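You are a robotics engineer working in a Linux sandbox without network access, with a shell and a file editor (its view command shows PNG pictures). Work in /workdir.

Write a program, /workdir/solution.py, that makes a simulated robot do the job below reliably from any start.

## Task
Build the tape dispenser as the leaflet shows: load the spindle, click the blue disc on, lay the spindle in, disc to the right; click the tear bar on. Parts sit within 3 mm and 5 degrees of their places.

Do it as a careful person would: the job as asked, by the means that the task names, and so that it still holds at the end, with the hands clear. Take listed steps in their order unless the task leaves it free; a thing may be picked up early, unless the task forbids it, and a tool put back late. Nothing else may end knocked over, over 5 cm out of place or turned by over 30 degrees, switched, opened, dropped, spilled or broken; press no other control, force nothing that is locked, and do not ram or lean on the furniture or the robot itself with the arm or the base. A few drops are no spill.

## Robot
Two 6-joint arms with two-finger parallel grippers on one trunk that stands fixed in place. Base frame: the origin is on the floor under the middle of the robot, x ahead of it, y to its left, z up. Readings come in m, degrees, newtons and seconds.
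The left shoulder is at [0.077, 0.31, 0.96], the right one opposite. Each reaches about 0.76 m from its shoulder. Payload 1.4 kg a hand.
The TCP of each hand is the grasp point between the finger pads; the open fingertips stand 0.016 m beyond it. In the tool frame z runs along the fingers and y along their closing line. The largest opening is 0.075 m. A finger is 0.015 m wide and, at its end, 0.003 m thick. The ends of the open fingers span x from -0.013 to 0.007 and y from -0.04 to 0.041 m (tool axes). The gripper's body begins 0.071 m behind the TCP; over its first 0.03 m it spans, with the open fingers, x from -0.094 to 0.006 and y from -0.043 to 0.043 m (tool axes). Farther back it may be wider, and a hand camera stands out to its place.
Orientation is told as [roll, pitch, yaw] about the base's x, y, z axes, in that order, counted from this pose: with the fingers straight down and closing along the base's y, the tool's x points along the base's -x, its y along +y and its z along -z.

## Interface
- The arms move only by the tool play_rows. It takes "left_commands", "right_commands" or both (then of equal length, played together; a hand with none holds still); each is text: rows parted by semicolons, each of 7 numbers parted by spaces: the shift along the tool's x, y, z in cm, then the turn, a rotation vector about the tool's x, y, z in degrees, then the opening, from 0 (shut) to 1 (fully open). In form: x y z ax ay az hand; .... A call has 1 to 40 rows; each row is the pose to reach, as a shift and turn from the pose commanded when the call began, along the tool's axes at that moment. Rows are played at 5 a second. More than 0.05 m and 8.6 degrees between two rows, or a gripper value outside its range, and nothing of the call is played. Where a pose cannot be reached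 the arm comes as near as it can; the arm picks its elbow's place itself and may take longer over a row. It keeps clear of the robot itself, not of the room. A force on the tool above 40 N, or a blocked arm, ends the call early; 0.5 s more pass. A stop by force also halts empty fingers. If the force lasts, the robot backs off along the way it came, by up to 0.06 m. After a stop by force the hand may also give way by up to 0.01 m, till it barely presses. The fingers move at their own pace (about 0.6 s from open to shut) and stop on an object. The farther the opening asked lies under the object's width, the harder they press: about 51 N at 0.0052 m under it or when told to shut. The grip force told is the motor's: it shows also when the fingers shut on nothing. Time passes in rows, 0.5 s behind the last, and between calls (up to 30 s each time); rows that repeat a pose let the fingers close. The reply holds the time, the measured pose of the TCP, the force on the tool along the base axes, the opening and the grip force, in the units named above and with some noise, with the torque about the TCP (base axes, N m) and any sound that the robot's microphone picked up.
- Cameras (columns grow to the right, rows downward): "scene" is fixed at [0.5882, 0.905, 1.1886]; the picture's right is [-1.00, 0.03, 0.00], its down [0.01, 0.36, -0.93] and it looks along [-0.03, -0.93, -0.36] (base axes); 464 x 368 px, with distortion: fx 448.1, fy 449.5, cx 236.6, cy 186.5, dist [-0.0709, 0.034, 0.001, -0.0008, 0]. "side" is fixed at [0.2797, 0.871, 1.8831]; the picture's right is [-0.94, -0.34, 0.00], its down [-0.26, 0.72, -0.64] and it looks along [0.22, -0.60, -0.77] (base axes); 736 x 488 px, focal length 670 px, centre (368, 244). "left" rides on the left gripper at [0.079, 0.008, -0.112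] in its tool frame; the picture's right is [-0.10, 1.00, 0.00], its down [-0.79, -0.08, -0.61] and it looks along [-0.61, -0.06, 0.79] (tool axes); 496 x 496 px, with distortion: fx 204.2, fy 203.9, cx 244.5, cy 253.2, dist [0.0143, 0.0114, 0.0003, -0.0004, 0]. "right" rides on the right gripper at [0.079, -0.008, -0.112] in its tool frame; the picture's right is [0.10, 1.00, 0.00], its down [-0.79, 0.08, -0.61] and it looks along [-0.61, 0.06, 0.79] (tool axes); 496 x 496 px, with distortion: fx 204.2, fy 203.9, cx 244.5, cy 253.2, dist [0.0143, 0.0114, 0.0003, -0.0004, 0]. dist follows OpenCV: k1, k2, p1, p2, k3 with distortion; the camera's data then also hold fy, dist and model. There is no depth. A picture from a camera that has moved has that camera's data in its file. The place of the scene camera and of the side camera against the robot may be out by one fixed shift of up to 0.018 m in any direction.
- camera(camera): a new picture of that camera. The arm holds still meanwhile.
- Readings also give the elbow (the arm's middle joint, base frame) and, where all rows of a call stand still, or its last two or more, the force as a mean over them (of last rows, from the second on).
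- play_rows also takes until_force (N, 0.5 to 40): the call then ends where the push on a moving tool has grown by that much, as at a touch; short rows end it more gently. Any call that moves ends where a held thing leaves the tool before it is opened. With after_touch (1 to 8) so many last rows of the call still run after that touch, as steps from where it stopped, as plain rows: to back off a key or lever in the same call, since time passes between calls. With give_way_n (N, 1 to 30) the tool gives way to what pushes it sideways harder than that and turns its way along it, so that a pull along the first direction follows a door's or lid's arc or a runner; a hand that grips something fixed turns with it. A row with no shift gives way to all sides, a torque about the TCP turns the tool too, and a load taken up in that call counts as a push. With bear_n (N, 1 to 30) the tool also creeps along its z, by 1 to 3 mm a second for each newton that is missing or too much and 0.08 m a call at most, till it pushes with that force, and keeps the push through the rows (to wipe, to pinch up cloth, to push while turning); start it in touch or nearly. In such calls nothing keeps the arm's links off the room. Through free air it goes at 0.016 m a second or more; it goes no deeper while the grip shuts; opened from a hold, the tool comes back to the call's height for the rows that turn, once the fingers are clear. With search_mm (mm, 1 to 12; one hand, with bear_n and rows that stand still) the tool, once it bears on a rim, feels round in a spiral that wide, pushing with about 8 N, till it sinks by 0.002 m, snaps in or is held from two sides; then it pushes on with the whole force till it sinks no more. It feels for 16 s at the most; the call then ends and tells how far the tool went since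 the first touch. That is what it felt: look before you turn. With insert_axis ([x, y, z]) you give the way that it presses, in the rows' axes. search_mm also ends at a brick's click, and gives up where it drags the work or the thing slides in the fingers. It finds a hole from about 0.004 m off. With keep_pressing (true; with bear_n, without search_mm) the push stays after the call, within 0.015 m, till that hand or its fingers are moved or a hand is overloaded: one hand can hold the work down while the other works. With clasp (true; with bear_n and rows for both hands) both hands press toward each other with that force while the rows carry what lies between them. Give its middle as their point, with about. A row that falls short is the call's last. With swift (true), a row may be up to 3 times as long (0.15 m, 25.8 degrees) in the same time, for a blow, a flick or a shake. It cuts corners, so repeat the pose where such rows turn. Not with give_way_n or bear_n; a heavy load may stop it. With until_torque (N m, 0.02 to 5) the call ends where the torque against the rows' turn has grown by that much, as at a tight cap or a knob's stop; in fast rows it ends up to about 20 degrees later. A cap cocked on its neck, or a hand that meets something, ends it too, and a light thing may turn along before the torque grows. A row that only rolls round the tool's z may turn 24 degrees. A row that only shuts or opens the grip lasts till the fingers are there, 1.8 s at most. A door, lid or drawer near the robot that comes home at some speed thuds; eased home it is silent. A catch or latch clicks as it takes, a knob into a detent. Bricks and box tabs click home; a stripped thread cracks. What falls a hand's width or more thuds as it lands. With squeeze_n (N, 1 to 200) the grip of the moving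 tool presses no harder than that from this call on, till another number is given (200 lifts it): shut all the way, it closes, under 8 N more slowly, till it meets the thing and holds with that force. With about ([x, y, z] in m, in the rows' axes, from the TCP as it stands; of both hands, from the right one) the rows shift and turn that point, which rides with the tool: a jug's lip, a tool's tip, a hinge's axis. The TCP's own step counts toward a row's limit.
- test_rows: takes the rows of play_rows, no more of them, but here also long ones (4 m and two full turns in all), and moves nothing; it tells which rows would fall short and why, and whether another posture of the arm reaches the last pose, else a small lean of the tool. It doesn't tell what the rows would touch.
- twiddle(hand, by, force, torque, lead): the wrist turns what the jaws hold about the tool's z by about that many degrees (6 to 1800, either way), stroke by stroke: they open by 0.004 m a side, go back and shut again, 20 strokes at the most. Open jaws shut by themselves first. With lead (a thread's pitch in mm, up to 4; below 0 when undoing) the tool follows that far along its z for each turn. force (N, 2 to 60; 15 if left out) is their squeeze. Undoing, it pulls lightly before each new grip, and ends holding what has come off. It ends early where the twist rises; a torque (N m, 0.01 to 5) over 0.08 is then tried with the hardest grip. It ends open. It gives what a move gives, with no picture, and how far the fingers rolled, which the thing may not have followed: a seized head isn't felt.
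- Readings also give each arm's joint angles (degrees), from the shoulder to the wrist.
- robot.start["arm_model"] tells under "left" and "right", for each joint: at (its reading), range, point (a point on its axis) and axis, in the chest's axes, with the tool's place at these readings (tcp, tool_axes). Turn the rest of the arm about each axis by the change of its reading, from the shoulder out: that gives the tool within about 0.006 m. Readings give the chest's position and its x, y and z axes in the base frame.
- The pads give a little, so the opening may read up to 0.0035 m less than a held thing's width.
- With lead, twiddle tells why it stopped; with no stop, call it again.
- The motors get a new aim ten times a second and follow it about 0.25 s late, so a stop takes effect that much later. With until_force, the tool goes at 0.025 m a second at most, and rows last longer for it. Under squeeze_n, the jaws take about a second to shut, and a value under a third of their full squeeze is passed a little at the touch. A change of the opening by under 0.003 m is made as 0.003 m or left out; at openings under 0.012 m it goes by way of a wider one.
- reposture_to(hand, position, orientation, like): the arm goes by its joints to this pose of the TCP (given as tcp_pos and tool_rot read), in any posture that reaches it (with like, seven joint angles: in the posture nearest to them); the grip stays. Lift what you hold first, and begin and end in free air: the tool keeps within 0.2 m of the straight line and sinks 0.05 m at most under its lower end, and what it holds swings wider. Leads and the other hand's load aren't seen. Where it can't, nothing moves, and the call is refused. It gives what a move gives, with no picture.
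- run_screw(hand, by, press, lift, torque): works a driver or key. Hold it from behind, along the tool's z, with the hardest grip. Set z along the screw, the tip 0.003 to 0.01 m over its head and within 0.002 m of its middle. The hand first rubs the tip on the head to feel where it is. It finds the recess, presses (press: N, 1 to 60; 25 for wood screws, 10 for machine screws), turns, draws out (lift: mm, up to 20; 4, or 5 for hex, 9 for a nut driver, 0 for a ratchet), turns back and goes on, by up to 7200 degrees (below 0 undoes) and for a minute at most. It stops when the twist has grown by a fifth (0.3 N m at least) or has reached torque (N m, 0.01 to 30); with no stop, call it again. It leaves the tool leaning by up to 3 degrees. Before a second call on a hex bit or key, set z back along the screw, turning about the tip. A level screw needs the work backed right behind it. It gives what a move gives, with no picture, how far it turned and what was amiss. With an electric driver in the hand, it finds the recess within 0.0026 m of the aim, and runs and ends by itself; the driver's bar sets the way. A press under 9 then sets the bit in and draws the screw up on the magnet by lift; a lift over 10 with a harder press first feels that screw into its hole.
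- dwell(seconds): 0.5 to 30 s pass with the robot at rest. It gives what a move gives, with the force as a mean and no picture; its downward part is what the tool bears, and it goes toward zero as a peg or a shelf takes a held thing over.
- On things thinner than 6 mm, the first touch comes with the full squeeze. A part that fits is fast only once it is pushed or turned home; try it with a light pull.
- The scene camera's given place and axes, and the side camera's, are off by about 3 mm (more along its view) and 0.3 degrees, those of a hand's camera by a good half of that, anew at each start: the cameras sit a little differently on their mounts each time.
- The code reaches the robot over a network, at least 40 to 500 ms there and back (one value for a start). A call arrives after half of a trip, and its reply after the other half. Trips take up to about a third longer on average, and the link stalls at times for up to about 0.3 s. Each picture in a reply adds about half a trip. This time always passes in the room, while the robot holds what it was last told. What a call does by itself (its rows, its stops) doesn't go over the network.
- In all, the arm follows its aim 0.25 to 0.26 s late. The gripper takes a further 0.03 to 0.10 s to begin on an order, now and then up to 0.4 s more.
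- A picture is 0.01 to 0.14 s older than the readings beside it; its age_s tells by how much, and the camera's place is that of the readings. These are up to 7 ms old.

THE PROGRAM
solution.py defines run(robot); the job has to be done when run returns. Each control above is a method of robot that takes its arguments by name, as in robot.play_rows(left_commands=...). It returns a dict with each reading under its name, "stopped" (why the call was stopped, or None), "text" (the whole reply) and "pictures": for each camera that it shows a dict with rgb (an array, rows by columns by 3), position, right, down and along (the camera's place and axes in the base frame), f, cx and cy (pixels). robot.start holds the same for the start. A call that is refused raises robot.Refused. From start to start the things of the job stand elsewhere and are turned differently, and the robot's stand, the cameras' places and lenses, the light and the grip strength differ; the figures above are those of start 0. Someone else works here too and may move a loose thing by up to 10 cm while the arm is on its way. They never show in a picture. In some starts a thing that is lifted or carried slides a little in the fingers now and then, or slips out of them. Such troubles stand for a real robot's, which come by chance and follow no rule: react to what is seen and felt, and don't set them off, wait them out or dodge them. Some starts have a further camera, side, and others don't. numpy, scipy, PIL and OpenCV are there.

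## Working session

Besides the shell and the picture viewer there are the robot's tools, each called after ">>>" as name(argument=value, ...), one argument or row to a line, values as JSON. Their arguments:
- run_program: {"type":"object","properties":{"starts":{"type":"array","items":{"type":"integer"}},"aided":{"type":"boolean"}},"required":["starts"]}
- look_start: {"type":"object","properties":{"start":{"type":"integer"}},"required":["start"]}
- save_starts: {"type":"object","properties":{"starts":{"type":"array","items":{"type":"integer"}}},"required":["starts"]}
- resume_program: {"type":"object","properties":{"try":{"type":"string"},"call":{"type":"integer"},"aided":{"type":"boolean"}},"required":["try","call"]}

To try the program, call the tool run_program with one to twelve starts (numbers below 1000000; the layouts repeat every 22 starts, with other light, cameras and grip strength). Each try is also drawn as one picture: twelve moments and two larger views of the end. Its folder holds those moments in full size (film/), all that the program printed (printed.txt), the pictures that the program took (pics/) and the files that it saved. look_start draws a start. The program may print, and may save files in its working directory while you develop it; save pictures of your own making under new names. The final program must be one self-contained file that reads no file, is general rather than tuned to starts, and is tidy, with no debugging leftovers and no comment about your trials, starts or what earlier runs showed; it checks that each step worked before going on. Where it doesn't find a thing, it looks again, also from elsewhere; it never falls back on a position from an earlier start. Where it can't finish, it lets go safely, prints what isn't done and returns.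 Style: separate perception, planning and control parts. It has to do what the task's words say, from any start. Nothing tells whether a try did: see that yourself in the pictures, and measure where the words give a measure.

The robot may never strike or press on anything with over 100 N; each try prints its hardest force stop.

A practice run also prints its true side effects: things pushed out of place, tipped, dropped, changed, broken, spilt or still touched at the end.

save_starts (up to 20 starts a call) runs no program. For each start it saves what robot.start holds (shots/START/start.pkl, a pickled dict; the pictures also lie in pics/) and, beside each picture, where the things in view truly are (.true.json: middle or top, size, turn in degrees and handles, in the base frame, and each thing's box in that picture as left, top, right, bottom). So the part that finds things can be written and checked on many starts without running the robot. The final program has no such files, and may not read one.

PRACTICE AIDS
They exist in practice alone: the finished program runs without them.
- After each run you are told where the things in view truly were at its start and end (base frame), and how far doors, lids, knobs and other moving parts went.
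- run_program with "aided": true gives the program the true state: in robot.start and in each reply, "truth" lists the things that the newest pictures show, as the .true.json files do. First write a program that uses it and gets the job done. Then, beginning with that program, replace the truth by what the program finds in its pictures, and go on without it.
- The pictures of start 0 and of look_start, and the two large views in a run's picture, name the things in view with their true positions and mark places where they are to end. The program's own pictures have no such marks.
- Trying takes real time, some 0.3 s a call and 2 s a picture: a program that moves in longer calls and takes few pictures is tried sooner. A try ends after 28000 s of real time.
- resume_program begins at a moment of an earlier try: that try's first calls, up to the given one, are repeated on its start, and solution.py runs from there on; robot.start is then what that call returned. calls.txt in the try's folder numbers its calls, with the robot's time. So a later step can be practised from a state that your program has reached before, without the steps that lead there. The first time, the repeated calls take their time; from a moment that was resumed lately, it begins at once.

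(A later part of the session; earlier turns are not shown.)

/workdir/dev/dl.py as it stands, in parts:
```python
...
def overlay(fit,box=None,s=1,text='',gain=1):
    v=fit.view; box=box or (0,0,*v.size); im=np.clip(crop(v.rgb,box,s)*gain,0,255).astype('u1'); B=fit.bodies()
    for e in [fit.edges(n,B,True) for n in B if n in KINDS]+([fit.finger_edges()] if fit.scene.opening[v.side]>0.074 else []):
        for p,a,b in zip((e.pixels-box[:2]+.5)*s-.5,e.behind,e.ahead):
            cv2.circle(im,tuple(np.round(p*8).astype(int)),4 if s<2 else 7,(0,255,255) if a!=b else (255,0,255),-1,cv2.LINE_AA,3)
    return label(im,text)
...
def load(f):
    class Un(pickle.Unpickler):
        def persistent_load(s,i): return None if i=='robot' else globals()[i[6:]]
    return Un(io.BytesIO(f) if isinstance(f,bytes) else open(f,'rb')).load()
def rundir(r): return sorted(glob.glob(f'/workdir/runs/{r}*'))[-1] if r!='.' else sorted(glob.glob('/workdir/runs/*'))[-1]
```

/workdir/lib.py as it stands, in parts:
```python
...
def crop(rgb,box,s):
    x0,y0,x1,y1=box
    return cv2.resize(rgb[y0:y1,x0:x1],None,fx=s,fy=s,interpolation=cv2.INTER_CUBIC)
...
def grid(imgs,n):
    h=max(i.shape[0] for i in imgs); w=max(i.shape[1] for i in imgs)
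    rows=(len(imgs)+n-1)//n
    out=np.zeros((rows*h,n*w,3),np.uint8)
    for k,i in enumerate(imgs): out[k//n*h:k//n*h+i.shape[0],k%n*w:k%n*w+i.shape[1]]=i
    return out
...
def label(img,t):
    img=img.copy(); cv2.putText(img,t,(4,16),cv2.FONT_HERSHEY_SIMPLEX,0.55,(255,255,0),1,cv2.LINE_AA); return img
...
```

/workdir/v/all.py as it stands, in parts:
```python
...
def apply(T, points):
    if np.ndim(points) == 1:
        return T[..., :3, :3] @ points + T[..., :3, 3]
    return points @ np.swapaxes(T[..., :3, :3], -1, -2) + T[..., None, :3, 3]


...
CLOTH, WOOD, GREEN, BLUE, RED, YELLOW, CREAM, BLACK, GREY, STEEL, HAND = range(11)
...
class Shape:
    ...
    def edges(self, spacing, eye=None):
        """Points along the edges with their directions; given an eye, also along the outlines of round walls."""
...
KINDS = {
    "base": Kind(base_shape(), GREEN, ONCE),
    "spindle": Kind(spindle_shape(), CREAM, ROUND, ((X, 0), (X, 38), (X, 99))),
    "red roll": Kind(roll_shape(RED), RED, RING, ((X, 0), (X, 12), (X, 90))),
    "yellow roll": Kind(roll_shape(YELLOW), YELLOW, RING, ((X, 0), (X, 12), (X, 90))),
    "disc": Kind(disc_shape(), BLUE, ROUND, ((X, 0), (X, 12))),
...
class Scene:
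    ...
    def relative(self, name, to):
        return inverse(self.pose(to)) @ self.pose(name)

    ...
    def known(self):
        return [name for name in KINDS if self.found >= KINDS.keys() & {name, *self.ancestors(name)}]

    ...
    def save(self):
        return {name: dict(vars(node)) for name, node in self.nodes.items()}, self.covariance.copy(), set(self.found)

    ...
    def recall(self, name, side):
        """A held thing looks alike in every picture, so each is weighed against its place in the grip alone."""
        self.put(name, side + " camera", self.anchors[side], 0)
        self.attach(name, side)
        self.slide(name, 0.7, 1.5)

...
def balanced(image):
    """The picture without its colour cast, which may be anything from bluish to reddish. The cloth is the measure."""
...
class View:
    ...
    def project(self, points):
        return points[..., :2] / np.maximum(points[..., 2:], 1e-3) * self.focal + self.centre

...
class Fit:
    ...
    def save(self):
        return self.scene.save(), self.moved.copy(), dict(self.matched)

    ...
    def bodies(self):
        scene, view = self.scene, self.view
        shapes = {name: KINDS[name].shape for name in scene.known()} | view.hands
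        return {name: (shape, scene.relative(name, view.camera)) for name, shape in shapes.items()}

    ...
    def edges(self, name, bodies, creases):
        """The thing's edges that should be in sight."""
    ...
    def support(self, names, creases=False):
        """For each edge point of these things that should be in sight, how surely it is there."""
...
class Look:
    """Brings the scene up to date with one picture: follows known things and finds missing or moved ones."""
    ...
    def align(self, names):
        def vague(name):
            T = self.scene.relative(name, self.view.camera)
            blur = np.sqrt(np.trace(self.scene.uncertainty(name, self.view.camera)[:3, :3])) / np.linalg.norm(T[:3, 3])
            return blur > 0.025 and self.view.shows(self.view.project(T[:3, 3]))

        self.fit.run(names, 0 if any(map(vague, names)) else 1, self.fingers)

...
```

```bash
cd /workdir && cat src/c_filter.py; sed -n 1,130p src/f_planning.py
```

```text
# ======================================================================================
# Perception
# ======================================================================================

TABLE_HEIGHT = 0.75
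WORK_AREA = (0.15, 0.68), (-0.56, 0.56)


def spread(shift_mm, turn_degrees):
    """Standard deviations of a twist."""
    return np.r_[np.broadcast_to(shift_mm, 3) * MM, np.broadcast_to(turn_degrees, 3) * DEG]


def slack(name, T, shift_mm, turn_degrees):
    """How far a thing at pose T may be off. The boards and the base stay flat on the table."""
    if name not in FIXTURES:
        return spread(shift_mm, turn_degrees)
    return np.kron(np.eye(2), np.abs(T[:3, :3].T)) @ spread((shift_mm, shift_mm, 0.2), (0.05, 0.05, turn_degrees))


def table_grid(step):
    """Points on the table, in rows that run away from the robot."""
    return np.stack(np.meshgrid(*(np.arange(*span, step) for span in WORK_AREA), 0.0), -1)[:, :, 0]


def read_pose(reply, side):
    return tool_pose(reply[side + "_tcp_pos"], reply[side + "_tool_rot"])


def camera_pose(picture):
    axes = np.array([picture["right"], picture["down"], picture["along"]]).T
    return pose(Rotation.from_matrix(axes).as_matrix(), picture["position"])


class Node:
    """A frame that rides on its parent. Its error is a small twist in its own axes."""

    def __init__(self, parent, local, slot):
        self.parent, self.local, self.slot = parent, local, slot

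    def basis(self):
        return np.eye(6)

    def nudge(self, step):
        self.local = self.local @ pose_of(step)


class Joints(Node):
    """The frame at the end of an arm. Its error is an offset in each joint's reading."""

    def __init__(self, parent, kinematics, slot):
        super().__init__(parent, pose(), slot)
        self.kinematics, self.angles, self.offsets = kinematics, np.zeros(6), np.zeros(6)

    def basis(self):
        jacobian = self.kinematics.jacobian(self.angles + self.offsets, self.local[:3, 3])
        return np.kron(np.eye(2), self.local[:3, :3].T) @ jacobian

    def nudge(self, step):
        self.offsets = self.offsets + step
        self.local = self.kinematics.forward(self.angles + self.offsets)


class Scene:
    """Where the things, the hands and their cameras are, with one covariance for all (a Kalman filter)."""

    JOINT_OFFSET, ROOT, MOUNT = 2.5 * DEG, spread(2, 0.3), spread((1.2, 1.2, 2), 0.12)
    SAG, SAG_RANGE = spread(1.5, 0.3), 1.5  # what offsets don't explain, and over how many radians it changes
    BACKLASH = np.array([0.16, 0, 0, 0, 0.07, 0.06]) * DEG
    PLAY, FLEX = spread(0.6, 0.08), spread(0.25, 0.03)  # what changes with each move, and with each newton of push

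    def __init__(self, start):
        self.nodes, self.found, self.opening = {}, set(), dict.fromkeys(SIDES, FULL_OPENING)
        self.kinematics = {side: Kinematics(start, side) for side in SIDES}
        self.mounts = {side: inverse(read_pose(start, side)) @ camera_pose(start["pictures"][side]) for side in SIDES}
        self.anchors = {}  # the held things, as their hands' cameras have them
        self.cells = table_grid(0.01)
        # Where the cloth has been seen, and where it surely lies on the table and doesn't hang over its front edge.
        self.cloth, self.top = np.zeros((2,) + self.cells.shape[:2], bool)
        deviations = []

        def add(name, kind, parent, local, deviation):
            self.nodes[name] = kind(parent, local, slice(6 * len(self.nodes), 6 * len(self.nodes) + 6))
            deviations.append(np.broadcast_to(deviation, 6))

        add("table", Node, None, shift(z=TABLE_HEIGHT), spread((0, 0, 3), (0.1, 0.1, 0)))
        for side in SIDES:
            add(side + " root", Node, None, pose(), self.ROOT)
            add(side + " joints", Joints, side + " root", self.kinematics[side], self.JOINT_OFFSET)
            add(side + " sag", Node, side + " joints", pose(), self.SAG)
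            add(side, Node, side + " sag", pose(), self.PLAY)
            add(side + " camera", Node, side, self.mounts[side], self.MOUNT)
        for name in KINDS:
            add(name, Node, "table", pose(), 0)
        self.covariance = np.diag(np.concatenate(deviations) ** 2)
        for side in SIDES:
            self.read_arm(side, read_pose(start, side))

    def pose(self, name):
        if name is None:
            return pose()
        return self.pose(self.nodes[name].parent) @ self.nodes[name].local

    def relative(self, name, to):
        return inverse(self.pose(to)) @ self.pose(name)

    def ancestors(self, name):
        parent = self.nodes[name].parent
        return [] if parent is None else [parent] + self.ancestors(parent)

    def known(self):
        return [name for name in KINDS if self.found >= KINDS.keys() & {name, *self.ancestors(name)}]

    def riders(self, name):
        """The thing and all that rides on it."""
        return [other for other in self.known() if name in [other] + self.ancestors(other)]

    def back(self):
        """The x at which the work ends; the leaflet stands behind it."""
        return max((apply(self.pose(name), KINDS[name].outline)[:, 0].max() for name in self.found.intersection(FIXTURES)), default=0.55)

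    def built_in(self, name):
        return self.nodes[name].parent in ("base", "spindle")

    def sensitivity(self, name, to):
        """How the filter's errors add up to the error of one frame against another, in the first one's axes."""
        rows, own = np.zeros((6, len(self.covariance))), inverse(self.pose(name))
        for sign, end in ((1, name), (-1, to)):
            for link in [end] + self.ancestors(end):
                node = self.nodes[link]
                rows[:, node.slot] += sign * adjoint(own @ self.pose(link)) @ node.basis()
        return rows

    def uncertainty(self, name, to):
        rows = self.sensitivity(name, to)
        return rows @ self.covariance @ rows.T

    def nudge(self, step):
        for node in self.nodes.values():
            node.nudge(step[node.slot])

    def save(self):
        return {name: dict(vars(node)) for name, node in self.nodes.items()}, self.covariance.copy(), set(self.found)

    def restore(self, saved):
        for name, values in saved[0].items():
            vars(self.nodes[name]).update(values)
        self.covariance, self.found = saved[1].copy(), set(saved[2])

    def read_arm(self, side, reading):
        """Takes the tool's pose as the motors read it. Gives the angles of the links, which trail the motors."""
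        joints, sag, motors = self.nodes[side + " joints"], self.nodes[side + " sag"], self.kinematics[side].solve(reading)
        angles = np.clip(joints.angles, motors - self.BACKLASH, motors + self.BACKLASH)
        keep = np.exp(-np.linalg.norm(angles - joints.angles) / self.SAG_RANGE)
        joints.angles = angles
        joints.nudge(0)
        sag.local = pose_of(keep * twist_of(sag.local))
        self.covariance[sag.slot] *= keep
        self.covariance[:, sag.slot] *= keep
        self.loosen(side + " sag", self.SAG * np.sqrt(1 - keep**2))
        return angles

    def flex(self, side, push):
        """After a move, the hand is a little off where the links should hold it, the more so under a downward push."""
        up = self.pose(side + " sag")[2, :3]
        self.put(side, side + " sag", pose(p=up * self.FLEX[2] * push), np.hypot(self.PLAY, self.FLEX * push))

    def angles_for(self, side, tool):
        """The joint angles at which the hand truly has this pose."""
        end = inverse(self.pose(side + " root")) @ tool @ inverse(self.nodes[side + " sag"].local)
        return self.kinematics[side].solve(end) - self.nodes[side + " joints"].offsets

    def hand_at(self, side, angles):
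        end = self.kinematics[side].forward(angles + self.nodes[side + " joints"].offsets)
        return self.pose(side + " root") @ end @ self.nodes[side + " sag"].local

    def loosen(self, name, deviation, about=np.eye(4)):
        """The frame may have moved by about that much, at and along the axes of a pose on it."""
        slot, change = self.nodes[name].slot, adjoint(about) * deviation
        self.covariance[slot, slot] += change @ change.T

    def unsettle(self, name, shift_mm, turn_degrees):
        """The thing may have been nudged by about that much."""
        self.loosen(name, slack(name, self.pose(name), shift_mm, turn_degrees))

    def slide(self, name, shift_mm, turn_degrees):
        """The held thing may have slid between the pads by about that much; a round one may also have rocked."""
        rock = 0.8 if KINDS[name].round else 0.2
        deviation = spread((shift_mm, rock / 2, shift_mm), (rock, turn_degrees, 1.5 * rock))
        self.loosen(name, deviation, self.relative(self.nodes[name].parent, name))

    def grasp(self, name, side, grip):
        """The fingers have shut on the thing and lined it up with their pads."""
        self.loosen(name, spread((0.6, 1.5, 0.6), (2, 1.2, 2)), self.relative(side, name))
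        self.attach(name, side)
        rows = (adjoint(inverse(grip)) @ self.sensitivity(name, side))[1::2]
        self.constrain(rows, -twist_of(self.relative(name, side) @ grip)[1::2], spread(0.3, 0.8 if KINDS[name].round else 0.1)[1::2])
        self.anchors[side] = self.relative(name, side + " camera")

    def recall(self, name, side):
        """A held thing looks alike in every picture, so each is weighed against its place in the grip alone."""
        self.put(name, side + " camera", self.anchors[side], 0)
        self.attach(name, side)
        self.slide(name, 0.7, 1.5)

    def note_slip(self, name, side, shift_mm=1.5, turn_degrees=2):
        now, tool = self.relative(name, side + " camera"), self.relative(side, name)
        if differ(now @ tool, self.anchors[side] @ tool, shift_mm * MM, turn_degrees):
            self.anchors[side] = now

    def put(self, name, parent, local, deviation):
        """Starts a thing's estimate afresh."""
        node = self.nodes[name]
        node.parent, node.local = parent, local
        self.covariance[node.slot] = self.covariance[:, node.slot] = 0
        self.loosen(name, deviation)
        self.found.add(name)

    def attach(self, name, parent):
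        """From now on the thing rides on this parent."""
        node, change = self.nodes[name], np.eye(len(self.covariance))
        change[node.slot] = self.sensitivity(name, parent)
        node.local, node.parent = self.relative(name, parent), parent
        self.covariance = change @ self.covariance @ change.T

    def constrain(self, rows, errors, deviations):
        """Takes in measurements: rows times the filter's error equal errors, within deviations."""
        gain = self.covariance @ rows.T
        gain = gain @ np.linalg.inv(rows @ gain + np.diag(np.square(deviations)))
        self.nudge(gain @ errors)
        self.covariance = self.covariance - gain @ rows @ self.covariance


# ======================================================================================
# Planning
# ======================================================================================

Grip = namedtuple("Grip", "tool width opening cost")
Hold = namedtuple("Hold", "cost side grip")
# A long, narrow fit is entered by one of its ends, leaning, that far inside the seat's end and at first that deep.
Entry = namedtuple("Entry", "ends lean inset bite")
# A thing enters its seat from above by depth, aimed within some distance. It is safely in below the height
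# "enough", and the fingers can take it down to "short". Left below "loose", the next part will push it home.
Seat = namedtuple("Seat", "parent local depth within enough short entry middle loose", defaults=[0, None, ZERO, 0])

STAND_OFF, LIFT, HOVER = 0.055, 0.05, 0.025
PLATFORM_FRONT, PLATFORM_TOP = 150, 895
# The robot keeps these spheres about its gripper, camera and wrist (x, y, z, radius) off its platform and its shoulders.
KEEP_OUT = np.array([(-30, 0, -60, 85), (84, 0, -115, 40), (-44, 0, -166, 50)]) * MM
SHOULDER_RADIUS = 0.055
NO_HOLD = Hold(np.inf, None, None)


def grips(anchor, closing, approach, reach, width, gap, pitches=range(-60, 61, 10), cost=0.0):
    """Grips on a point of a thing (mm), pitched about the closing line. The fingers end that far beyond the point."""
    family = []
    for way, pitch in product((1, -1), pitches):
        along = FINGER_TIP - (reach - 7 * abs(np.sin(pitch * DEG))) / np.cos(pitch * DEG)
        tool = pose(frame(approach, way * closing, (2, 1)), np.array(anchor) * MM) @ turn(Y, pitch) @ shift(-MM, 0, -along * MM)
        family.append(Grip(tool, width * MM, min((width + 2 * gap) * MM, FULL_OPENING), cost + (pitch / 35) ** 2))
    return family


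def pivots(anchor, closing, approach, reach, width, gap, pitches, cost):
    """Grips that swing about a point, with the fingertips that far past it."""
    upright = grips(anchor, closing, approach, reach, width, gap, [0], cost)
    pivot = shift(MM, 0, (FINGER_TIP - reach) * MM)
    return [grip._replace(tool=grip.tool @ pivot @ turn(Y, pitch) @ inverse(pivot)) for grip in upright for pitch in pitches]


SLANTED = (-60, -50, -40, -30, 30, 40, 50, 60)
ROLL_GRIPS = grips((43.2, 0, 6), X, -Z, 6, 10.5, 9)
PLATE_GRIPS = (grips((0, 0, 58), Y, -Z, 14, 8, 9) + grips((13, 0, 78), Y, -Z, 14, 8, 9, range(-55, 56, 10), cost=1)
               + grips((0, 0, 30), X, -Y, 3, 56, 8, range(-60, 61, 10), cost=5))
GRIPS = {
    "first plate": PLATE_GRIPS,
    "second plate": PLATE_GRIPS,
    "spindle": grips((0, 0, 127), Y, -Z, 10, PIN, 16),
    "red roll": ROLL_GRIPS,
    "yellow roll": ROLL_GRIPS,
    "spacer": grips((42, 0, 3), X, -Z, 4.5, 8, 9),
    "disc": grips((0, 0, 10), Y, -Z, 5, 42, 9),
    "tear bar": grips((0, 0, 9), X, -Z, 6.5, 18, 10) + pivots((0, 0, 9), Y, -Z, 2, 70, 3, range(-120, 121, 10), 4),
    "reel": (grips((0, 0, SPINDLE_TOP - 6), Y, -Z, 8, PIN, 16, SLANTED) + grips((0, 0, 6), Y, Z, 8, PIN, 16, SLANTED, cost=1)
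             + grips((36, 0, 69.8), Z, -X, 9, 68.5, 4, (-20, 0, 20), cost=6)),
}

# Turns of a tool that points more or less down.
LEANING = np.array([turn(Z, way) @ turn(Y, lean) @ turn(Z, roll) @ pose(DOWN)
                    for way, lean, roll in product(range(0, 360, 30), (0, 12, 24, 32, 40, 48), range(0, 360, 30))])
LEANING_COST = (angle_between(LEANING[:, :3, 2], -Z) / 30) ** 2

RINGS = ("red roll", "spacer", "yellow roll")
# Where shut fingertips press a thing down that hangs above its place, in mm.
TAP_POINTS = {"red roll": (45, 0, 12), "spacer": (43.5, 0, 5), "yellow roll": (45, 0, 12), "tear bar": (0, 0, BAR_TOP)}
TAP_POINTS |= dict.fromkeys(PLATES, (15, 0, PLATE_TOP))
# How a held thing may sit other than its hand's camera has it, which sees it from above: some ways, and a spread about each.
SLID = shift(z=np.array([0, -8, -16]) * MM)
BLIND_SLIDES = dict.fromkeys(PLATES, (SLID, spread((4, 0.3, 4), (0.2, 4, 0.3)))) | {
    "spindle": (SLID, spread((1, 1, 4), 1)),
    "tear bar": (BAR_AXIS @ turn(X, [0, -12, 12]) @ inverse(BAR_AXIS), spread((0.3, 1, 2), (5, 0.2, 0.3))),
}
# The ways in which a thing can be put down safely, unless that is upright.
STEADY = {"spindle": turn(X, [95]), "tear bar": turn(Y, [0, 90])} | dict.fromkeys(PLATES, turn(X, [0, 90]))


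def ring_seat(foot, height, gripped, loose):
    depth = DRUM_TOP - foot
    short = depth - height + gripped + 1
    return Seat("spindle", shift(z=(foot + height / 2) * MM), depth * MM, 1.2 * MM, 0, short * MM, loose=loose * MM)


def slot_seat(y):
    return Seat("base", shift(SLOT_X * MM, y * MM, SLOT_FLOOR * MM), (BASE_TOP - SLOT_FLOOR) * MM, 0.7 * MM, 10 * MM, 2 * MM,
                Entry(np.outer((28 * MM, -28 * MM), X), 11, 5 * MM, 6.5 * MM))


REEL_MIDDLE = (KEY_FOOT + BOSS_TOP) / 2 * MM * Z
SEATS = {
    "socket": Seat("roll board", shift(*np.multiply(SOCKET, MM), (SOCKET_TOP - KEY_DEPTH - KEY_FOOT) * MM),
                   (KEY_DEPTH + KEY_FOOT) * MM, 0.8 * MM, (KEY_DEPTH + 6) * MM, loose=(KEY_DEPTH + 7) * MM),
    "left slot": slot_seat(SLOT_Y),
    "right slot": slot_seat(-SLOT_Y),
    "red roll": ring_seat(FLANGE_TOP, 24, 12, 12),
    "spacer": ring_seat(FLANGE_TOP + 24, 10, 6.5, 36),
    "yellow roll": ring_seat(FLANGE_TOP + 34, 24, 12, 4),
    "boss": Seat("spindle", shift(z=DRUM_TOP * MM), (SPINDLE_TOP - DRUM_TOP) * MM, MM, 6 * MM, 3 * MM),
    "notches": Seat("base", shift(SLOT_X * MM, 0, (SLOT_FLOOR + NOTCH_FLOOR + PIN / 2) * MM) @ turn(X, 90) @ pose(p=-REEL_MIDDLE),
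                    35 * MM, 1.2 * MM, 13 * MM, 0, Entry(np.outer(-44 * MM, Y), 5, 2 * MM, 8 * MM), REEL_MIDDLE),
    "ridge": Seat("base", shift(POST_X * MM, 0, POST_TOP * MM), (RIDGE_TOP - POST_TOP) * MM, 0.7 * MM, 4 * MM, 1.5 * MM,
                  Entry(np.outer((29 * MM, -29 * MM), Y), 10, -4 * MM, 6 * MM)),
}


def ways_in(name, parent):
    """The turns in which a thing may be held at its seat. Let go askew on the table, the tear bar drops flat."""
    if (name, parent) != ("tear bar", "table"):
        return KINDS[name].symmetry
    return (TWICE[:, None] @ BAR_AXIS @ turn(Y, [0, -25, 25]) @ inverse(BAR_AXIS)).reshape(-1, 4, 4)


def misfit(scene, name, seat):
    """How far the thing is off its seat, along the parent's axes; by how many degrees; and the seat's nearest pose."""
    kind, T = KINDS[name], scene.relative(name, seat.parent)
    goals = seat.local @ kind.symmetry
    turns = twist_of(inverse(goals) @ T)[:, 3:]
    k = np.linalg.norm(turns, axis=1).argmin()
    return apply(T, seat.middle) - apply(goals[k], seat.middle), np.linalg.norm(turns[k, :2 if kind.round else 3]) / DEG, goals[k]


def entered(scene, name, seat):
    offset, degrees, _ = misfit(scene, name, seat)
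    return np.linalg.norm(offset[:2]) < 8 * MM and -6 * MM < offset[2] < seat.depth + 3 * MM and degrees < 25


def seated(scene, name, seat):
    offset, degrees, _ = misfit(scene, name, seat)
    return np.linalg.norm(offset[:2]) < 3 * MM and abs(offset[2]) < 2.5 * MM and degrees < 4.5


def approach(tools, rise=LIFT):
```

```bash
cd /workdir && export OMP_NUM_THREADS=1 OPENBLAS_NUM_THREADS=1; ls runs/055_start1038/looks | tail -40 | tr '\n' ' '; echo; cat dev/show.py | head -60; sed -n 1,400p src/b_models.py | grep -n "BAR\|tear" 
```

```text
390.opt 390.pkl 392.opt 392.pkl 394.opt 394.pkl 398.opt 398.pkl 401.opt 401.pkl 404.opt 404.pkl 406.opt 406.pkl 410.opt 410.pkl 413.opt 413.pkl 416.opt 416.pkl 421.opt 421.pkl 426.opt 426.pkl 433.opt 433.pkl 439.opt 439.pkl 446.opt 446.pkl 451.opt 451.pkl 457.opt 457.pkl 463.opt 463.pkl 469.opt 469.pkl 475.opt 475.pkl 
# show.py RUN half scale cols n1 n2 ...   (n with r = raw, n@name = centred on thing)
from dl import *
R=rundir(sys.argv[1]); half=int(sys.argv[2]); s=float(sys.argv[3]); cols=int(sys.argv[4]); ims=[]
for a in sys.argv[5:]:
    a,_,at=a.partition('@'); raw=a.endswith('r'); n=int(a.rstrip('r'))
    before,p,side,wanted,sc,tr=load(f'{R}/looks/{n:03d}.pkl'); v=View(p,side,sc); fit=Fit(sc,v)
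    if at:
        at,*loc=at.split(','); nm=[k for k in KINDS if at in k][0]; c=v.project(apply(sc.relative(nm,v.camera),np.array(loc,float)*MM if loc else KINDS[nm].shape.middle))
    else: c=v.project(apply(sc.relative(side,v.camera),np.array([0,0,0.04])))
    x,y=np.clip(c-half,0,496-2*half).astype(int); box=(x,y,x+2*half,y+2*half)
    ims.append(label(np.clip(crop(v.rgb,box,s)*1.2,0,255).astype('u1'),a) if raw else overlay(fit,box,s,a,1.2))
save('a',grid(ims,cols))
146:BAR_TOP, BLADE_TOP, TOOTH = 15, 19.5, 4
206:    shape = Shape().box(0, 0, 18, 70, 0, BAR_TOP, BLACK).box(0, 0, 6.6, 58.4, 0, RIDGE_TOP - POST_TOP)
207:    return shape.box(0, 0, 1.2, 64, BAR_TOP, BLADE_TOP, STEEL, edges=False)
224:    "tear bar": Kind(bar_shape(), BLACK, TWICE, ((Y, 0), (X, 11), (Y, 90))),
227:BAR_AXIS = shift(z=BAR_TOP / 2 * MM)
```

```bash
cd /workdir && cat dev/t43.py dev/dl.py; cat dev/full.py
```

```text
from dl import *
R=rundir(sys.argv[1]); name='tear bar'
def wrap(k):
    f=getattr(Look,k)
    def g(L,*a,**kw):
        r=f(L,*a,**kw); sc=L.scene; s=L.fit.support([name]); d=twist_of(inverse(A)@sc.relative(name,L.view.camera))*U
        if k=='align' or a[0]==name: print('   ',k,r if k!='align' else '',len(s),'%.2f'%s.mean(),d)
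        return r
    setattr(Look,k,g)
for k in ('align','doubted','follow','trace'): wrap(k)
for n in map(int,sys.argv[2:]):
    before,p,side,wanted,sc,tr=load(f'{R}/looks/{n:03d}.pkl'); sc=load(before); A=sc.anchors[side]; sc.recall(name,side); print(n)
    L=Look(sc,p,side).update(wanted)
import sys, glob, pickle, types, time
sys.path.insert(0,'/workdir')
import lib
from lib import save, grid, label, crop
exec(compile(''.join(open(f).read() for f in sorted(glob.glob('/workdir/src/*.py'))),'/workdir/v/all.py','exec'))
open('/workdir/v/all.py','w').write(''.join(open(f).read() for f in sorted(glob.glob('/workdir/src/*.py'))))
np.set_printoptions(precision=2,suppress=True,linewidth=200)
U=np.array([1000]*3+[1/DEG]*3)
def survey(i): return pickle.load(open(glob.glob(f'/workdir/runs/00[78]_start{i}/log.pkl')[0],'rb'))
def pics(L): return [list(r['pictures'].items())[0] for n,k,r in L if n=='camera']
TN={'dispenser base':('base',.0485),'side plate board':('plate board',.012),'tape roll board':('roll board',.022),'side plate':('plate',.0465),'blue end disc':('disc',.007),'red tape roll':('red roll',0),'yellow tape roll':('yellow roll',0),'spacer ring':('spacer',0),'tape spindle':('spindle',.0695),'tear bar':('tear bar',.0075)}
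def true_poses(tr):
    out={}
    for t in tr:
        if t['name'] in TN:
            n,h=TN[t['name']]
            if n=='plate': n='second plate' if 'first plate' in out else 'first plate'
            R=turn(Z,t['yaw']+90)
            if n=='tear bar' and t['tilt']>60: R=R@turn(Y,90)
            T=pose(p=t['centre'])@R@shift(z=-h)
            if n in FIXTURES: T[2,3]=0.75
            out[n]=(T,t['tilt'])
    return out
def overlay(fit,box=None,s=1,text='',gain=1):
    v=fit.view; box=box or (0,0,*v.size); im=np.clip(crop(v.rgb,box,s)*gain,0,255).astype('u1'); B=fit.bodies()
    for e in [fit.edges(n,B,True) for n in B if n in KINDS]+([fit.finger_edges()] if fit.scene.opening[v.side]>0.074 else []):
        for p,a,b in zip((e.pixels-box[:2]+.5)*s-.5,e.behind,e.ahead):
            cv2.circle(im,tuple(np.round(p*8).astype(int)),4 if s<2 else 7,(0,255,255) if a!=b else (255,0,255),-1,cv2.LINE_AA,3)
    return label(im,text)
def set_arm(sc,side,p): sc.read_arm(side,camera_pose(p)@inverse(sc.mounts[side]))
new_scene=Scene
import io
def load(f):
    class Un(pickle.Unpickler):
        def persistent_load(s,i): return None if i=='robot' else globals()[i[6:]]
    return Un(io.BytesIO(f) if isinstance(f,bytes) else open(f,'rb')).load()
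def rundir(r): return sorted(glob.glob(f'/workdir/runs/{r}*'))[-1] if r!='.' else sorted(glob.glob('/workdir/runs/*'))[-1]
def run(robot):
    Job.ATTEMPTS = 10
    try: Job(Recorder(robot)).run()
    except Exception: _tb.print_exc()
    say('END t=%.0fs' % (_time.time() - _T0))
```

```bash
cd /workdir/dev && export OMP_NUM_THREADS=1 OPENBLAS_NUM_THREADS=1; ls ../runs/055_start1038/looks | grep pkl | tr -d '.pkl' | awk '$1>318 && $1<360' | tr '\n' ' '; rm -f ../v/a.png; python show.py 055_start1038 70 3 4 333r@tear 333@tear 338r@tear 338@tear 340r@tear 340@tear 344r@tear 344@tear
```

```text
320 324 326 331 333 338 340 344 346 349 352 356 358 
```

View /workdir/v/a.png

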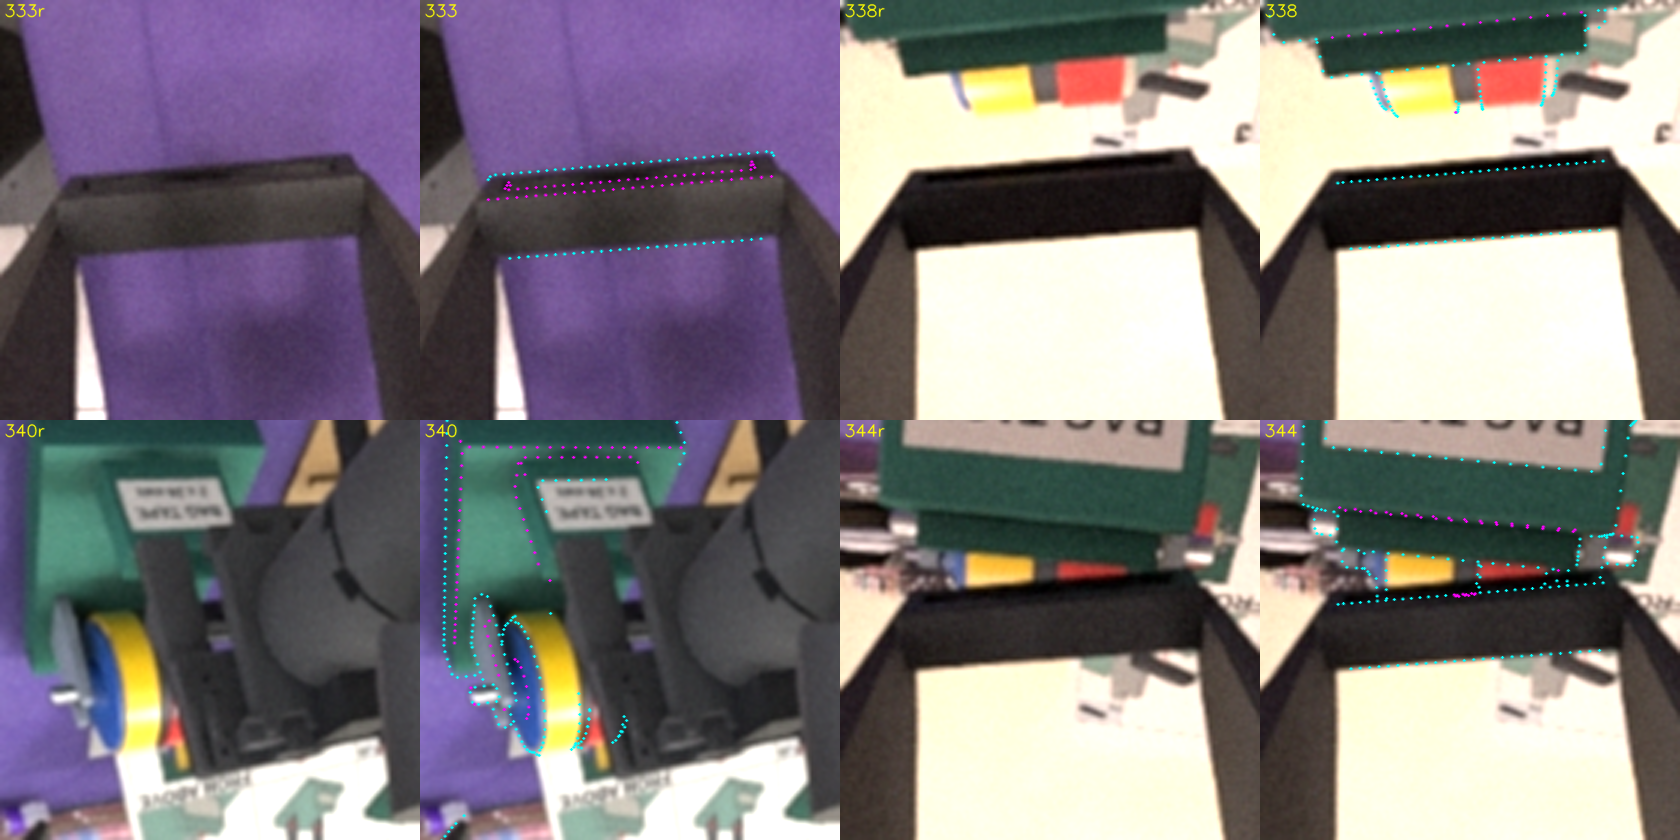

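```bash
cd /workdir && cat src/d_vision.py
```

```text
# Ranges of log(red / green), log(blue / green) and log(green), after balancing the picture on the cloth.
COLOUR_RANGES = {
    CLOTH: ((0.08, 0.33), (0.36, 0.9), (0, 6)),
    WOOD: ((0.125, 0.38), (-0.6, -0.195), (0, 6)),
    GREEN: ((-2, -0.27), (-0.45, 0.12), (0, 6)),
    BLUE: ((-2, -0.08), (0.25, 1.2), (0, 6)),
    RED: ((0.36, 3), (-0.35, 0.3), (0, 6)),
    YELLOW: ((0.0, 0.5), (-4, -0.55), (0, 6)),
    CREAM: ((-0.04, 0.125), (-0.26, -0.02), (4.45, 6)),
    BLACK: ((-0.16, 0.16), (-0.2, 0.22), (0, 4.8)),
    GREY: ((-0.22, 0.1), (-0.12, 0.22), (3.7, 5.5)),
    STEEL: ((-0.15, 0.13), (-0.23, 0.2), (4.2, 6)),
    HAND: ((-0.12, 0.12), (-0.17, 0.17), (0, 5)),
}
RED_SHEEN = (0.14, 0.5), (-0.11, 0.1), (4.9, 6)
BLACK_SHADE = (-0.1, 0.24), (0, 0.5), (0, 3.62)
CLOTH_RGB = np.array([96, 78, 136], "f4")


def colour_features(image):
    logs = np.log(np.maximum(image, 0) + 6)
    return logs[..., 0] - logs[..., 1], logs[..., 2] - logs[..., 1], logs[..., 1]


def agreement(values, ranges):
    depth = np.min([np.minimum(v - low, high - v) for v, (low, high) in zip(values, ranges)], 0)
    return np.clip(depth / 0.04 + 0.5, 0, 1)


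def balanced(image):
    """The picture without its colour cast, which may be anything from bluish to reddish. The cloth is the measure."""
    red, blue, _ = colour_features(image)
    cloth = (np.abs(red - 0.17) < 0.3) & (np.abs(blue + 0.7 * red - 0.68) < 0.15)
    for _ in range(2):
        if cloth.sum() > 2000:
            gain = CLOTH_RGB / np.median(image[cloth], 0)
            image = image * gain / gain[1]
        cloth = agreement(colour_features(image), COLOUR_RANGES[CLOTH]) > 0.5
    return image


def colour_maps(rgb):
    """For each pixel and each colour, how well they agree (0 to 1)."""
    values = colour_features(balanced(cv2.GaussianBlur(rgb, (0, 0), 0.7)))
    maps = np.stack([agreement(values, COLOUR_RANGES[colour]) for colour in range(HAND + 1)], -1).astype("f4")
    maps[..., RED] = np.maximum(maps[..., RED], agreement(values, RED_SHEEN))
    maps[..., BLACK] = np.maximum(maps[..., BLACK], agreement(values, BLACK_SHADE))
    maps[..., CLOTH] *= 1 - maps[..., BLACK]
    return maps


class View:
    """An undistorted picture of a hand camera. Points and rays are in the camera's axes."""

    def __init__(self, picture, side, scene):
        self.side, self.camera = side, side + " camera"
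        self.focal = np.array([picture["f"], picture.get("fy", picture["f"])])
        self.centre = np.array([picture["cx"], picture["cy"]])
        self.size = np.array(picture["rgb"].shape[1::-1])
        matrix = np.r_[np.c_[np.diag(self.focal), self.centre], [Z]]
        maps = cv2.initUndistortRectifyMap(matrix, np.array(picture.get("dist", np.zeros(5)), float), None, matrix,
                                           tuple(self.size), cv2.CV_32FC1)
        self.rgb = cv2.remap(picture["rgb"].astype("f4"), *maps, cv2.INTER_CUBIC, borderMode=cv2.BORDER_REPLICATE)
        self.colours = colour_maps(self.rgb)
        self.hands = {hand: hand_shape(scene.opening[hand], hand) for hand in SIDES}
        self.beyond = ~self.shows(np.stack(maps, -1), 3)
        self.hidden = self.beyond | self.render([(self.hands[side], scene.relative(side, self.camera))])

    def project(self, points):
        return points[..., :2] / np.maximum(points[..., 2:], 1e-3) * self.focal + self.centre

    def rays(self, pixels):
        return unit(np.c_[(pixels - self.centre) / self.focal, np.ones(len(pixels))])

    def shows(self, pixels, border=0):
        return ((pixels >= border) & (pixels <= self.size - 1 - border)).all(-1)

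    def lookup(self, image, pixels):
        column, row = np.moveaxis(np.clip(np.round(pixels), 0, self.size - 1).astype(int), -1, 0)
        return image[row, column]

    def cast(self, bodies, rays):
        """The range, the colour and the body's number where each ray first meets one of the bodies."""
        ranges, colours, owners = np.full(len(rays), FAR), np.full(len(rays), CLOTH), np.full(len(rays), -1)
        for number, (shape, T) in enumerate(bodies):
            middle = T[:3, :3] @ shape.middle + T[:3, 3]
            outside = middle @ middle - shape.radius**2
            near = np.flatnonzero(rays @ middle > (np.sqrt(outside) if outside > 0 else -FAR))
            if len(near):
                reach, colour = shape.cast(-T[:3, 3] @ T[:3, :3], rays[near] @ T[:3, :3])
                first = reach < ranges[near]
                ranges[near[first]], colours[near[first]], owners[near[first]] = reach[first], colour[first], number
        return ranges, colours, owners

    def render(self, bodies, step=3):
        """A mask of the pixels that the bodies cover."""
        rows, columns = np.mgrid[1:self.size[1]:step, 1:self.size[0]:step]
        covered = self.cast(bodies, self.rays(np.c_[columns.ravel(), rows.ravel()]))[2] >= 0
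        mask = np.kron(covered.reshape(rows.shape), np.ones((step, step), bool))
        return np.pad(mask, (0, step), "edge")[:self.size[1], :self.size[0]]


class Edges:
    """Points on the edges of one frame's shape, with the places in the picture that may belong to each."""

    def __init__(self, name, points, pixels, normals, behind, ahead, outward):
        self.name, self.points, self.pixels, self.normals = name, points, pixels, normals
        self.behind, self.ahead, self.outward = behind, ahead, outward
        self.places = self.merits = self.width = None

    def keep(self, chosen):
        fields = self.points, self.pixels, self.normals, self.behind, self.ahead, self.outward
        return Edges(self.name, *(field[chosen] for field in fields))

    def search(self, view, reach, avoid):
        """Looks along each normal for steps in the picture, best with the expected colours on either side."""
        steps = np.arange(-reach - 3, reach + 3.01, 0.5)
        grid = (self.pixels[:, None] + steps[:, None] * self.normals[:, None]).astype("f4")
        along = (self.normals[:, None, ::-1] * (1, -1)).astype("f4")
        profile = sum(cv2.remap(view.rgb, grid + k * along, None, cv2.INTER_CUBIC, borderMode=cv2.BORDER_REPLICATE)
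                      for k in (-1, 0, 1)) / 3
        slope, expected, peak = np.zeros((3,) + profile.shape[:2])
        slope[:, 2:-2] = np.linalg.norm(profile[:, 4:] + profile[:, 3:-1] - profile[:, 1:-3] - profile[:, :-4], axis=2) / 3
        colours, each = view.lookup(view.colours, grid), np.arange(len(grid))
        behind, ahead = colours[each, :, self.behind], colours[each, :, self.ahead]
        change = np.maximum(behind[:, :-8] - behind[:, 8:], 0) + np.maximum(ahead[:, 8:] - ahead[:, :-8], 0)
        crease = np.maximum(behind[:, :-8], behind[:, 8:]) / 2
        expected[:, 4:-4] = np.where((self.behind != self.ahead)[:, None], change**2 / 4, crease) + 0.02
        peak[:, 6:-6] = (slope[:, 6:-6] >= slope[:, 5:-7]) & (slope[:, 6:-6] > slope[:, 7:-5])
        merit = peak * expected * slope**2 / (slope**2 + 64) * ~view.lookup(avoid, grid)
        best = np.clip(np.argsort(-merit, 1)[:, :4], 1, len(steps) - 2)
        before, at, after = (slope[each[:, None], best + k] for k in (-1, 0, 1))
        fraction = np.clip(0.5 * (before - after) / np.minimum(before - 2 * at + after, -1e-6), -0.5, 0.5)
        self.places = steps[best] + fraction / 2 + np.sum(self.normals * self.pixels, 1)[:, None]
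        self.merits = merit[each[:, None], best]
        return self

    def pull(self, pixels, width):
        """How far each point is drawn along its normal, and how surely (0 to 1)."""
        gaps = self.places - np.sum(self.normals * pixels, 1)[:, None]
        weights = self.merits * np.exp(-0.5 * (gaps / width) ** 2)
        total = weights.sum(1)
        return (weights * gaps).sum(1) / (total + 1e-12), total / (total + 0.1)


class Fit:
    """Fits the scene to the edges in one picture. The filter's covariance changes only at commit."""

    STAGES = ((30, (14, 10, 7, 5)), (10, (5, 3.5, 2.5, 1.8)), (3, (1.4, 1.0, 0.7, 0.7)))
    FINGERS = finger_outline()

    def __init__(self, scene, view):
        self.scene, self.view, self.matched = scene, view, {}
        self.moved = np.zeros(len(scene.covariance))
        self.information = np.zeros_like(scene.covariance)

    def save(self):
        return self.scene.save(), self.moved.copy(), dict(self.matched)

    def restore(self, saved):
        self.scene.restore(saved[0])
        self.moved, self.matched = saved[1].copy(), dict(saved[2])

    def put(self, name, parent, local, deviation):
        self.scene.put(name, parent, local, deviation)
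        self.moved[self.scene.nodes[name].slot] = 0

    def bodies(self):
        scene, view = self.scene, self.view
        shapes = {name: KINDS[name].shape for name in scene.known()} | view.hands
        return {name: (shape, scene.relative(name, view.camera)) for name, shape in shapes.items()}

    def in_picture(self, shape, T, spacing):
        """A shape's edge points within the picture: in its own axes, as pixels, their normals and ranges."""
        eye = -T[:3, 3] @ T[:3, :3]
        points, directions = shape.edges(spacing * np.linalg.norm(eye - shape.middle) / self.view.focal[0], eye)
        seen = apply(T, points)
        pixels = self.view.project(seen)
        along = self.view.project(apply(T, points + 1e-4 * directions)) - pixels + 1e-12
        good = (seen[:, 2] > 0.03) & self.view.shows(pixels, 4) & ~self.view.lookup(self.view.beyond, pixels)
        return points[good], pixels[good], unit(along[good, ::-1] * (1, -1)), np.linalg.norm(seen[good], axis=1)

    def edges(self, name, bodies, creases):
        """The thing's edges that should be in sight."""
        points, pixels, normals, ranges = self.in_picture(*bodies[name], 3)
        beside = pixels + np.multiply.outer((-0.02, 0.02, -1.5, 1.5, -3.5, 3.5), normals)
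        hits = self.view.cast(list(bodies.values()), self.view.rays(beside.reshape(-1, 2)))
        reach, colours, owners = (field.reshape(6, -1) for field in hits)
        seen = (reach[:2].max(0) > ranges - 0.4 * MM) & (np.abs(reach[:2] - ranges).min(0) < MM)
        own = owners == list(bodies).index(name)
        plain = (colours[2:] == colours[2]).all(0)
        outline = (colours[0] != colours[1]) & (colours[2] != colours[3])
        useful = (colours[2:4] != HAND).all(0) & (outline | (plain & creases))
        edges = Edges(name, points, pixels, normals, colours[2], colours[3], 1.0 * own[2] - own[3])
        return edges.keep(seen & useful)

    def finger_edges(self):
        points, directions = self.FINGERS.edges(2 * MM)
        T = self.scene.relative(self.view.side, self.view.camera)
        pixels = self.view.project(apply(T, points))
        normals = unit((self.view.project(apply(T, points + 1e-4 * directions)) - pixels)[:, ::-1] * (1, -1))
        ahead = self.view.lookup(self.view.colours, pixels + 6 * normals).argmax(1)
        edges = Edges(self.view.side, points, pixels, normals, np.full(len(points), HAND), ahead, np.ones(len(points)))
        return edges.keep(ahead <= CREAM)

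    def equations(self, edges):
        """What the edges say on the twist of their frame against the camera."""
        T = self.scene.relative(edges.name, self.view.camera)
        seen = apply(T, edges.points)
        gaps, sureness = edges.pull(self.view.project(seen), edges.width)
        scaled = edges.normals * self.view.focal / seen[:, 2:]
        slope = np.c_[scaled, -np.sum(scaled * seen[:, :2], 1) / seen[:, 2]] @ T[:3, :3]
        rows = np.c_[slope, np.cross(edges.points, slope), edges.outward, edges.outward * np.linalg.norm(slope, axis=1)]
        weights = sureness / (edges.width**2 * (1 + sureness.sum() / 100))
        matrix, vector = rows.T @ (rows * weights[:, None]), rows.T @ (weights * gaps)
        # An outline may look wider or narrower all round by a fraction of a pixel, and be so by a fraction of a mm.
        share = matrix[:6, 6:] @ np.linalg.inv(matrix[6:, 6:] + np.diag([0.3**-2, (0.2 * MM) ** -2]))
        return matrix[:6, :6] - share @ matrix[6:, :6], vector[:6] - share @ vector[6:]

    def solve(self, active, widths):
        scene = self.scene
        rows = {name: scene.sensitivity(name, self.view.camera) for name in self.matched}
        for width in widths:
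            for edges in active:
                edges.width = width
            self.information, pull = np.zeros_like(scene.covariance), np.zeros_like(self.moved)
            for name, edges in self.matched.items():
                matrix, vector = self.equations(edges)
                self.information += rows[name].T @ matrix @ rows[name]
                pull += rows[name].T @ vector
            moved = np.linalg.solve(np.eye(len(pull)) + scene.covariance @ self.information,
                                    scene.covariance @ (pull + self.information @ self.moved))
            scene.nudge(moved - self.moved)
            self.moved = moved

    def run(self, names, first_stage=1, fingers=False):
        """Draws these things onto their edges, from coarse to fine. What was matched before keeps its say."""
        view = self.view
        for reach, widths in self.STAGES[first_stage:]:
            bodies = self.bodies()
            active = [self.edges(name, bodies, creases=reach < 5) for name in names]
            active = [edges.search(view, reach, view.hidden) for edges in active if len(edges.points) > 5]
            if fingers and len((edges := self.finger_edges()).points) > 20:
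                active.append(edges.search(view, min(reach, 10), view.beyond))
            self.drop(names)
            self.matched |= {edges.name: edges for edges in active}
            self.solve(active, widths)

    def drop(self, names):
        self.matched = {name: edges for name, edges in self.matched.items() if name not in names}

    def support(self, names, creases=False):
        """For each edge point of these things that should be in sight, how surely it is there."""
        bodies, sure = self.bodies(), [np.zeros(0)]
        for edges in (self.edges(name, bodies, creases) for name in names):
            if len(edges.points):
                sureness = edges.search(self.view, 3, self.view.hidden).pull(edges.pixels, 0.8)[1]
                inward = -np.where(edges.outward < 0, -1, 1)[:, None] * edges.normals
                own, each = np.where(edges.outward < 0, edges.ahead, edges.behind), np.arange(len(sureness))
                colour = [self.view.lookup(self.view.colours, edges.pixels + k * inward)[each, own] for k in (1, 2, 3)]
                sure.append(sureness * (0.3 + 0.7 * np.max(colour, 0)))
        return np.concatenate(sure)

    def commit(self):
        covariance = self.scene.covariance
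        covariance = np.linalg.solve(np.eye(len(covariance)) + covariance @ self.information, covariance)
        self.scene.covariance = (covariance + covariance.T) / 2
```

```bash
cd /workdir/dev && export OMP_NUM_THREADS=1 OPENBLAS_NUM_THREADS=1; cat > t44.py <<'E'
from dl import *
R=rundir(sys.argv[1]); n=int(sys.argv[2]); name='tear bar'
before,p,side,wanted,sc,tr=load(f'{R}/looks/{n:03d}.pkl'); sc=load(before); A=sc.anchors[side]; sc.recall(name,side)
L=Look(sc,p,side); v=L.view; fit=L.fit
c=v.project(apply(sc.relative(name,v.camera),KINDS[name].shape.middle)); half=70; x,y=np.clip(c-half,0,496-2*half).astype(int); box=(x,y,x+2*half,y+2*half)
ims=[overlay(fit,box,4,'before',1.2)]
L.align(sc.known()); ims.append(overlay(fit,box,4,'aligned',1.2))
e=fit.edges(name,fit.bodies(),False); print(np.c_[e.pixels,e.behind,e.ahead,e.outward,fit.support([name])][::6])
for k in (BLACK,CLOTH,STEEL): ims.append(label(crop(np.repeat(v.colours[...,k:k+1],3,2)*255,box,4).astype('u1'),str(k)))
ims.append(label(np.clip(crop(balanced(v.rgb),box,4)*2,0,255).astype('u1'),'bal'))
col=int(c[0]); print(np.c_[np.arange(int(c[1])-22,int(c[1])+22,2),balanced(v.rgb)[int(c[1])-22:int(c[1])+22:2,col]].round(0).tolist())
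save('a',grid(ims,3))
E
rm -f ../v/a.png; python t44.py 055_start1038 338; grep -n "^CLOTH" ../src/*.py
```

```text
[[291.09 213.08   0.     7.    -1.     0.27]
 [273.2  214.58   0.     7.    -1.     0.1 ]
 [255.5  216.07   0.     7.    -1.     0.08]
 [237.98 217.55   0.     7.    -1.     0.12]
 [220.63 219.     0.     7.    -1.     0.07]
 [203.47 220.45   0.     7.    -1.     0.66]
 [197.53 223.21   0.     7.    -1.     0.68]
 [220.56 247.2    0.     7.    -1.     0.07]
 [239.02 245.8    0.     7.    -1.     0.2 ]
 [257.68 244.38   0.     7.    -1.     0.12]
 [276.55 242.95   0.     7.    -1.     0.09]]
[[211.0, 238.0, 229.0, 212.0], [213.0, 238.0, 228.0, 211.0], [215.0, 238.0, 233.0, 217.0], [217.0, 187.0, 180.0, 169.0], [219.0, 37.0, 30.0, 24.0], [221.0, 4.0, 0.0, 0.0], [223.0, 31.0, 28.0, 27.0], [225.0, 22.0, 18.0, 21.0], [227.0, 20.0, 15.0, 15.0], [229.0, 19.0, 15.0, 17.0], [231.0, 20.0, 16.0, 16.0], [233.0, 21.0, 16.0, 17.0], [235.0, 20.0, 14.0, 15.0], [237.0, 17.0, 11.0, 14.0], [239.0, 18.0, 12.0, 13.0], [241.0, 21.0, 15.0, 15.0], [243.0, 24.0, 18.0, 14.0], [245.0, 163.0, 157.0, 148.0], [247.0, 238.0, 236.0, 222.0], [249.0, 238.0, 237.0, 219.0], [251.0, 235.0, 232.0, 213.0], [253.0, 237.0, 232.0, 214.0]]
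../src/b_models.py:3:CLOTH, WOOD, GREEN, BLUE, RED, YELLOW, CREAM, BLACK, GREY, STEEL, HAND = range(11)
../src/d_vision.py:19:CLOTH_RGB = np.array([96, 78, 136], "f4")
```

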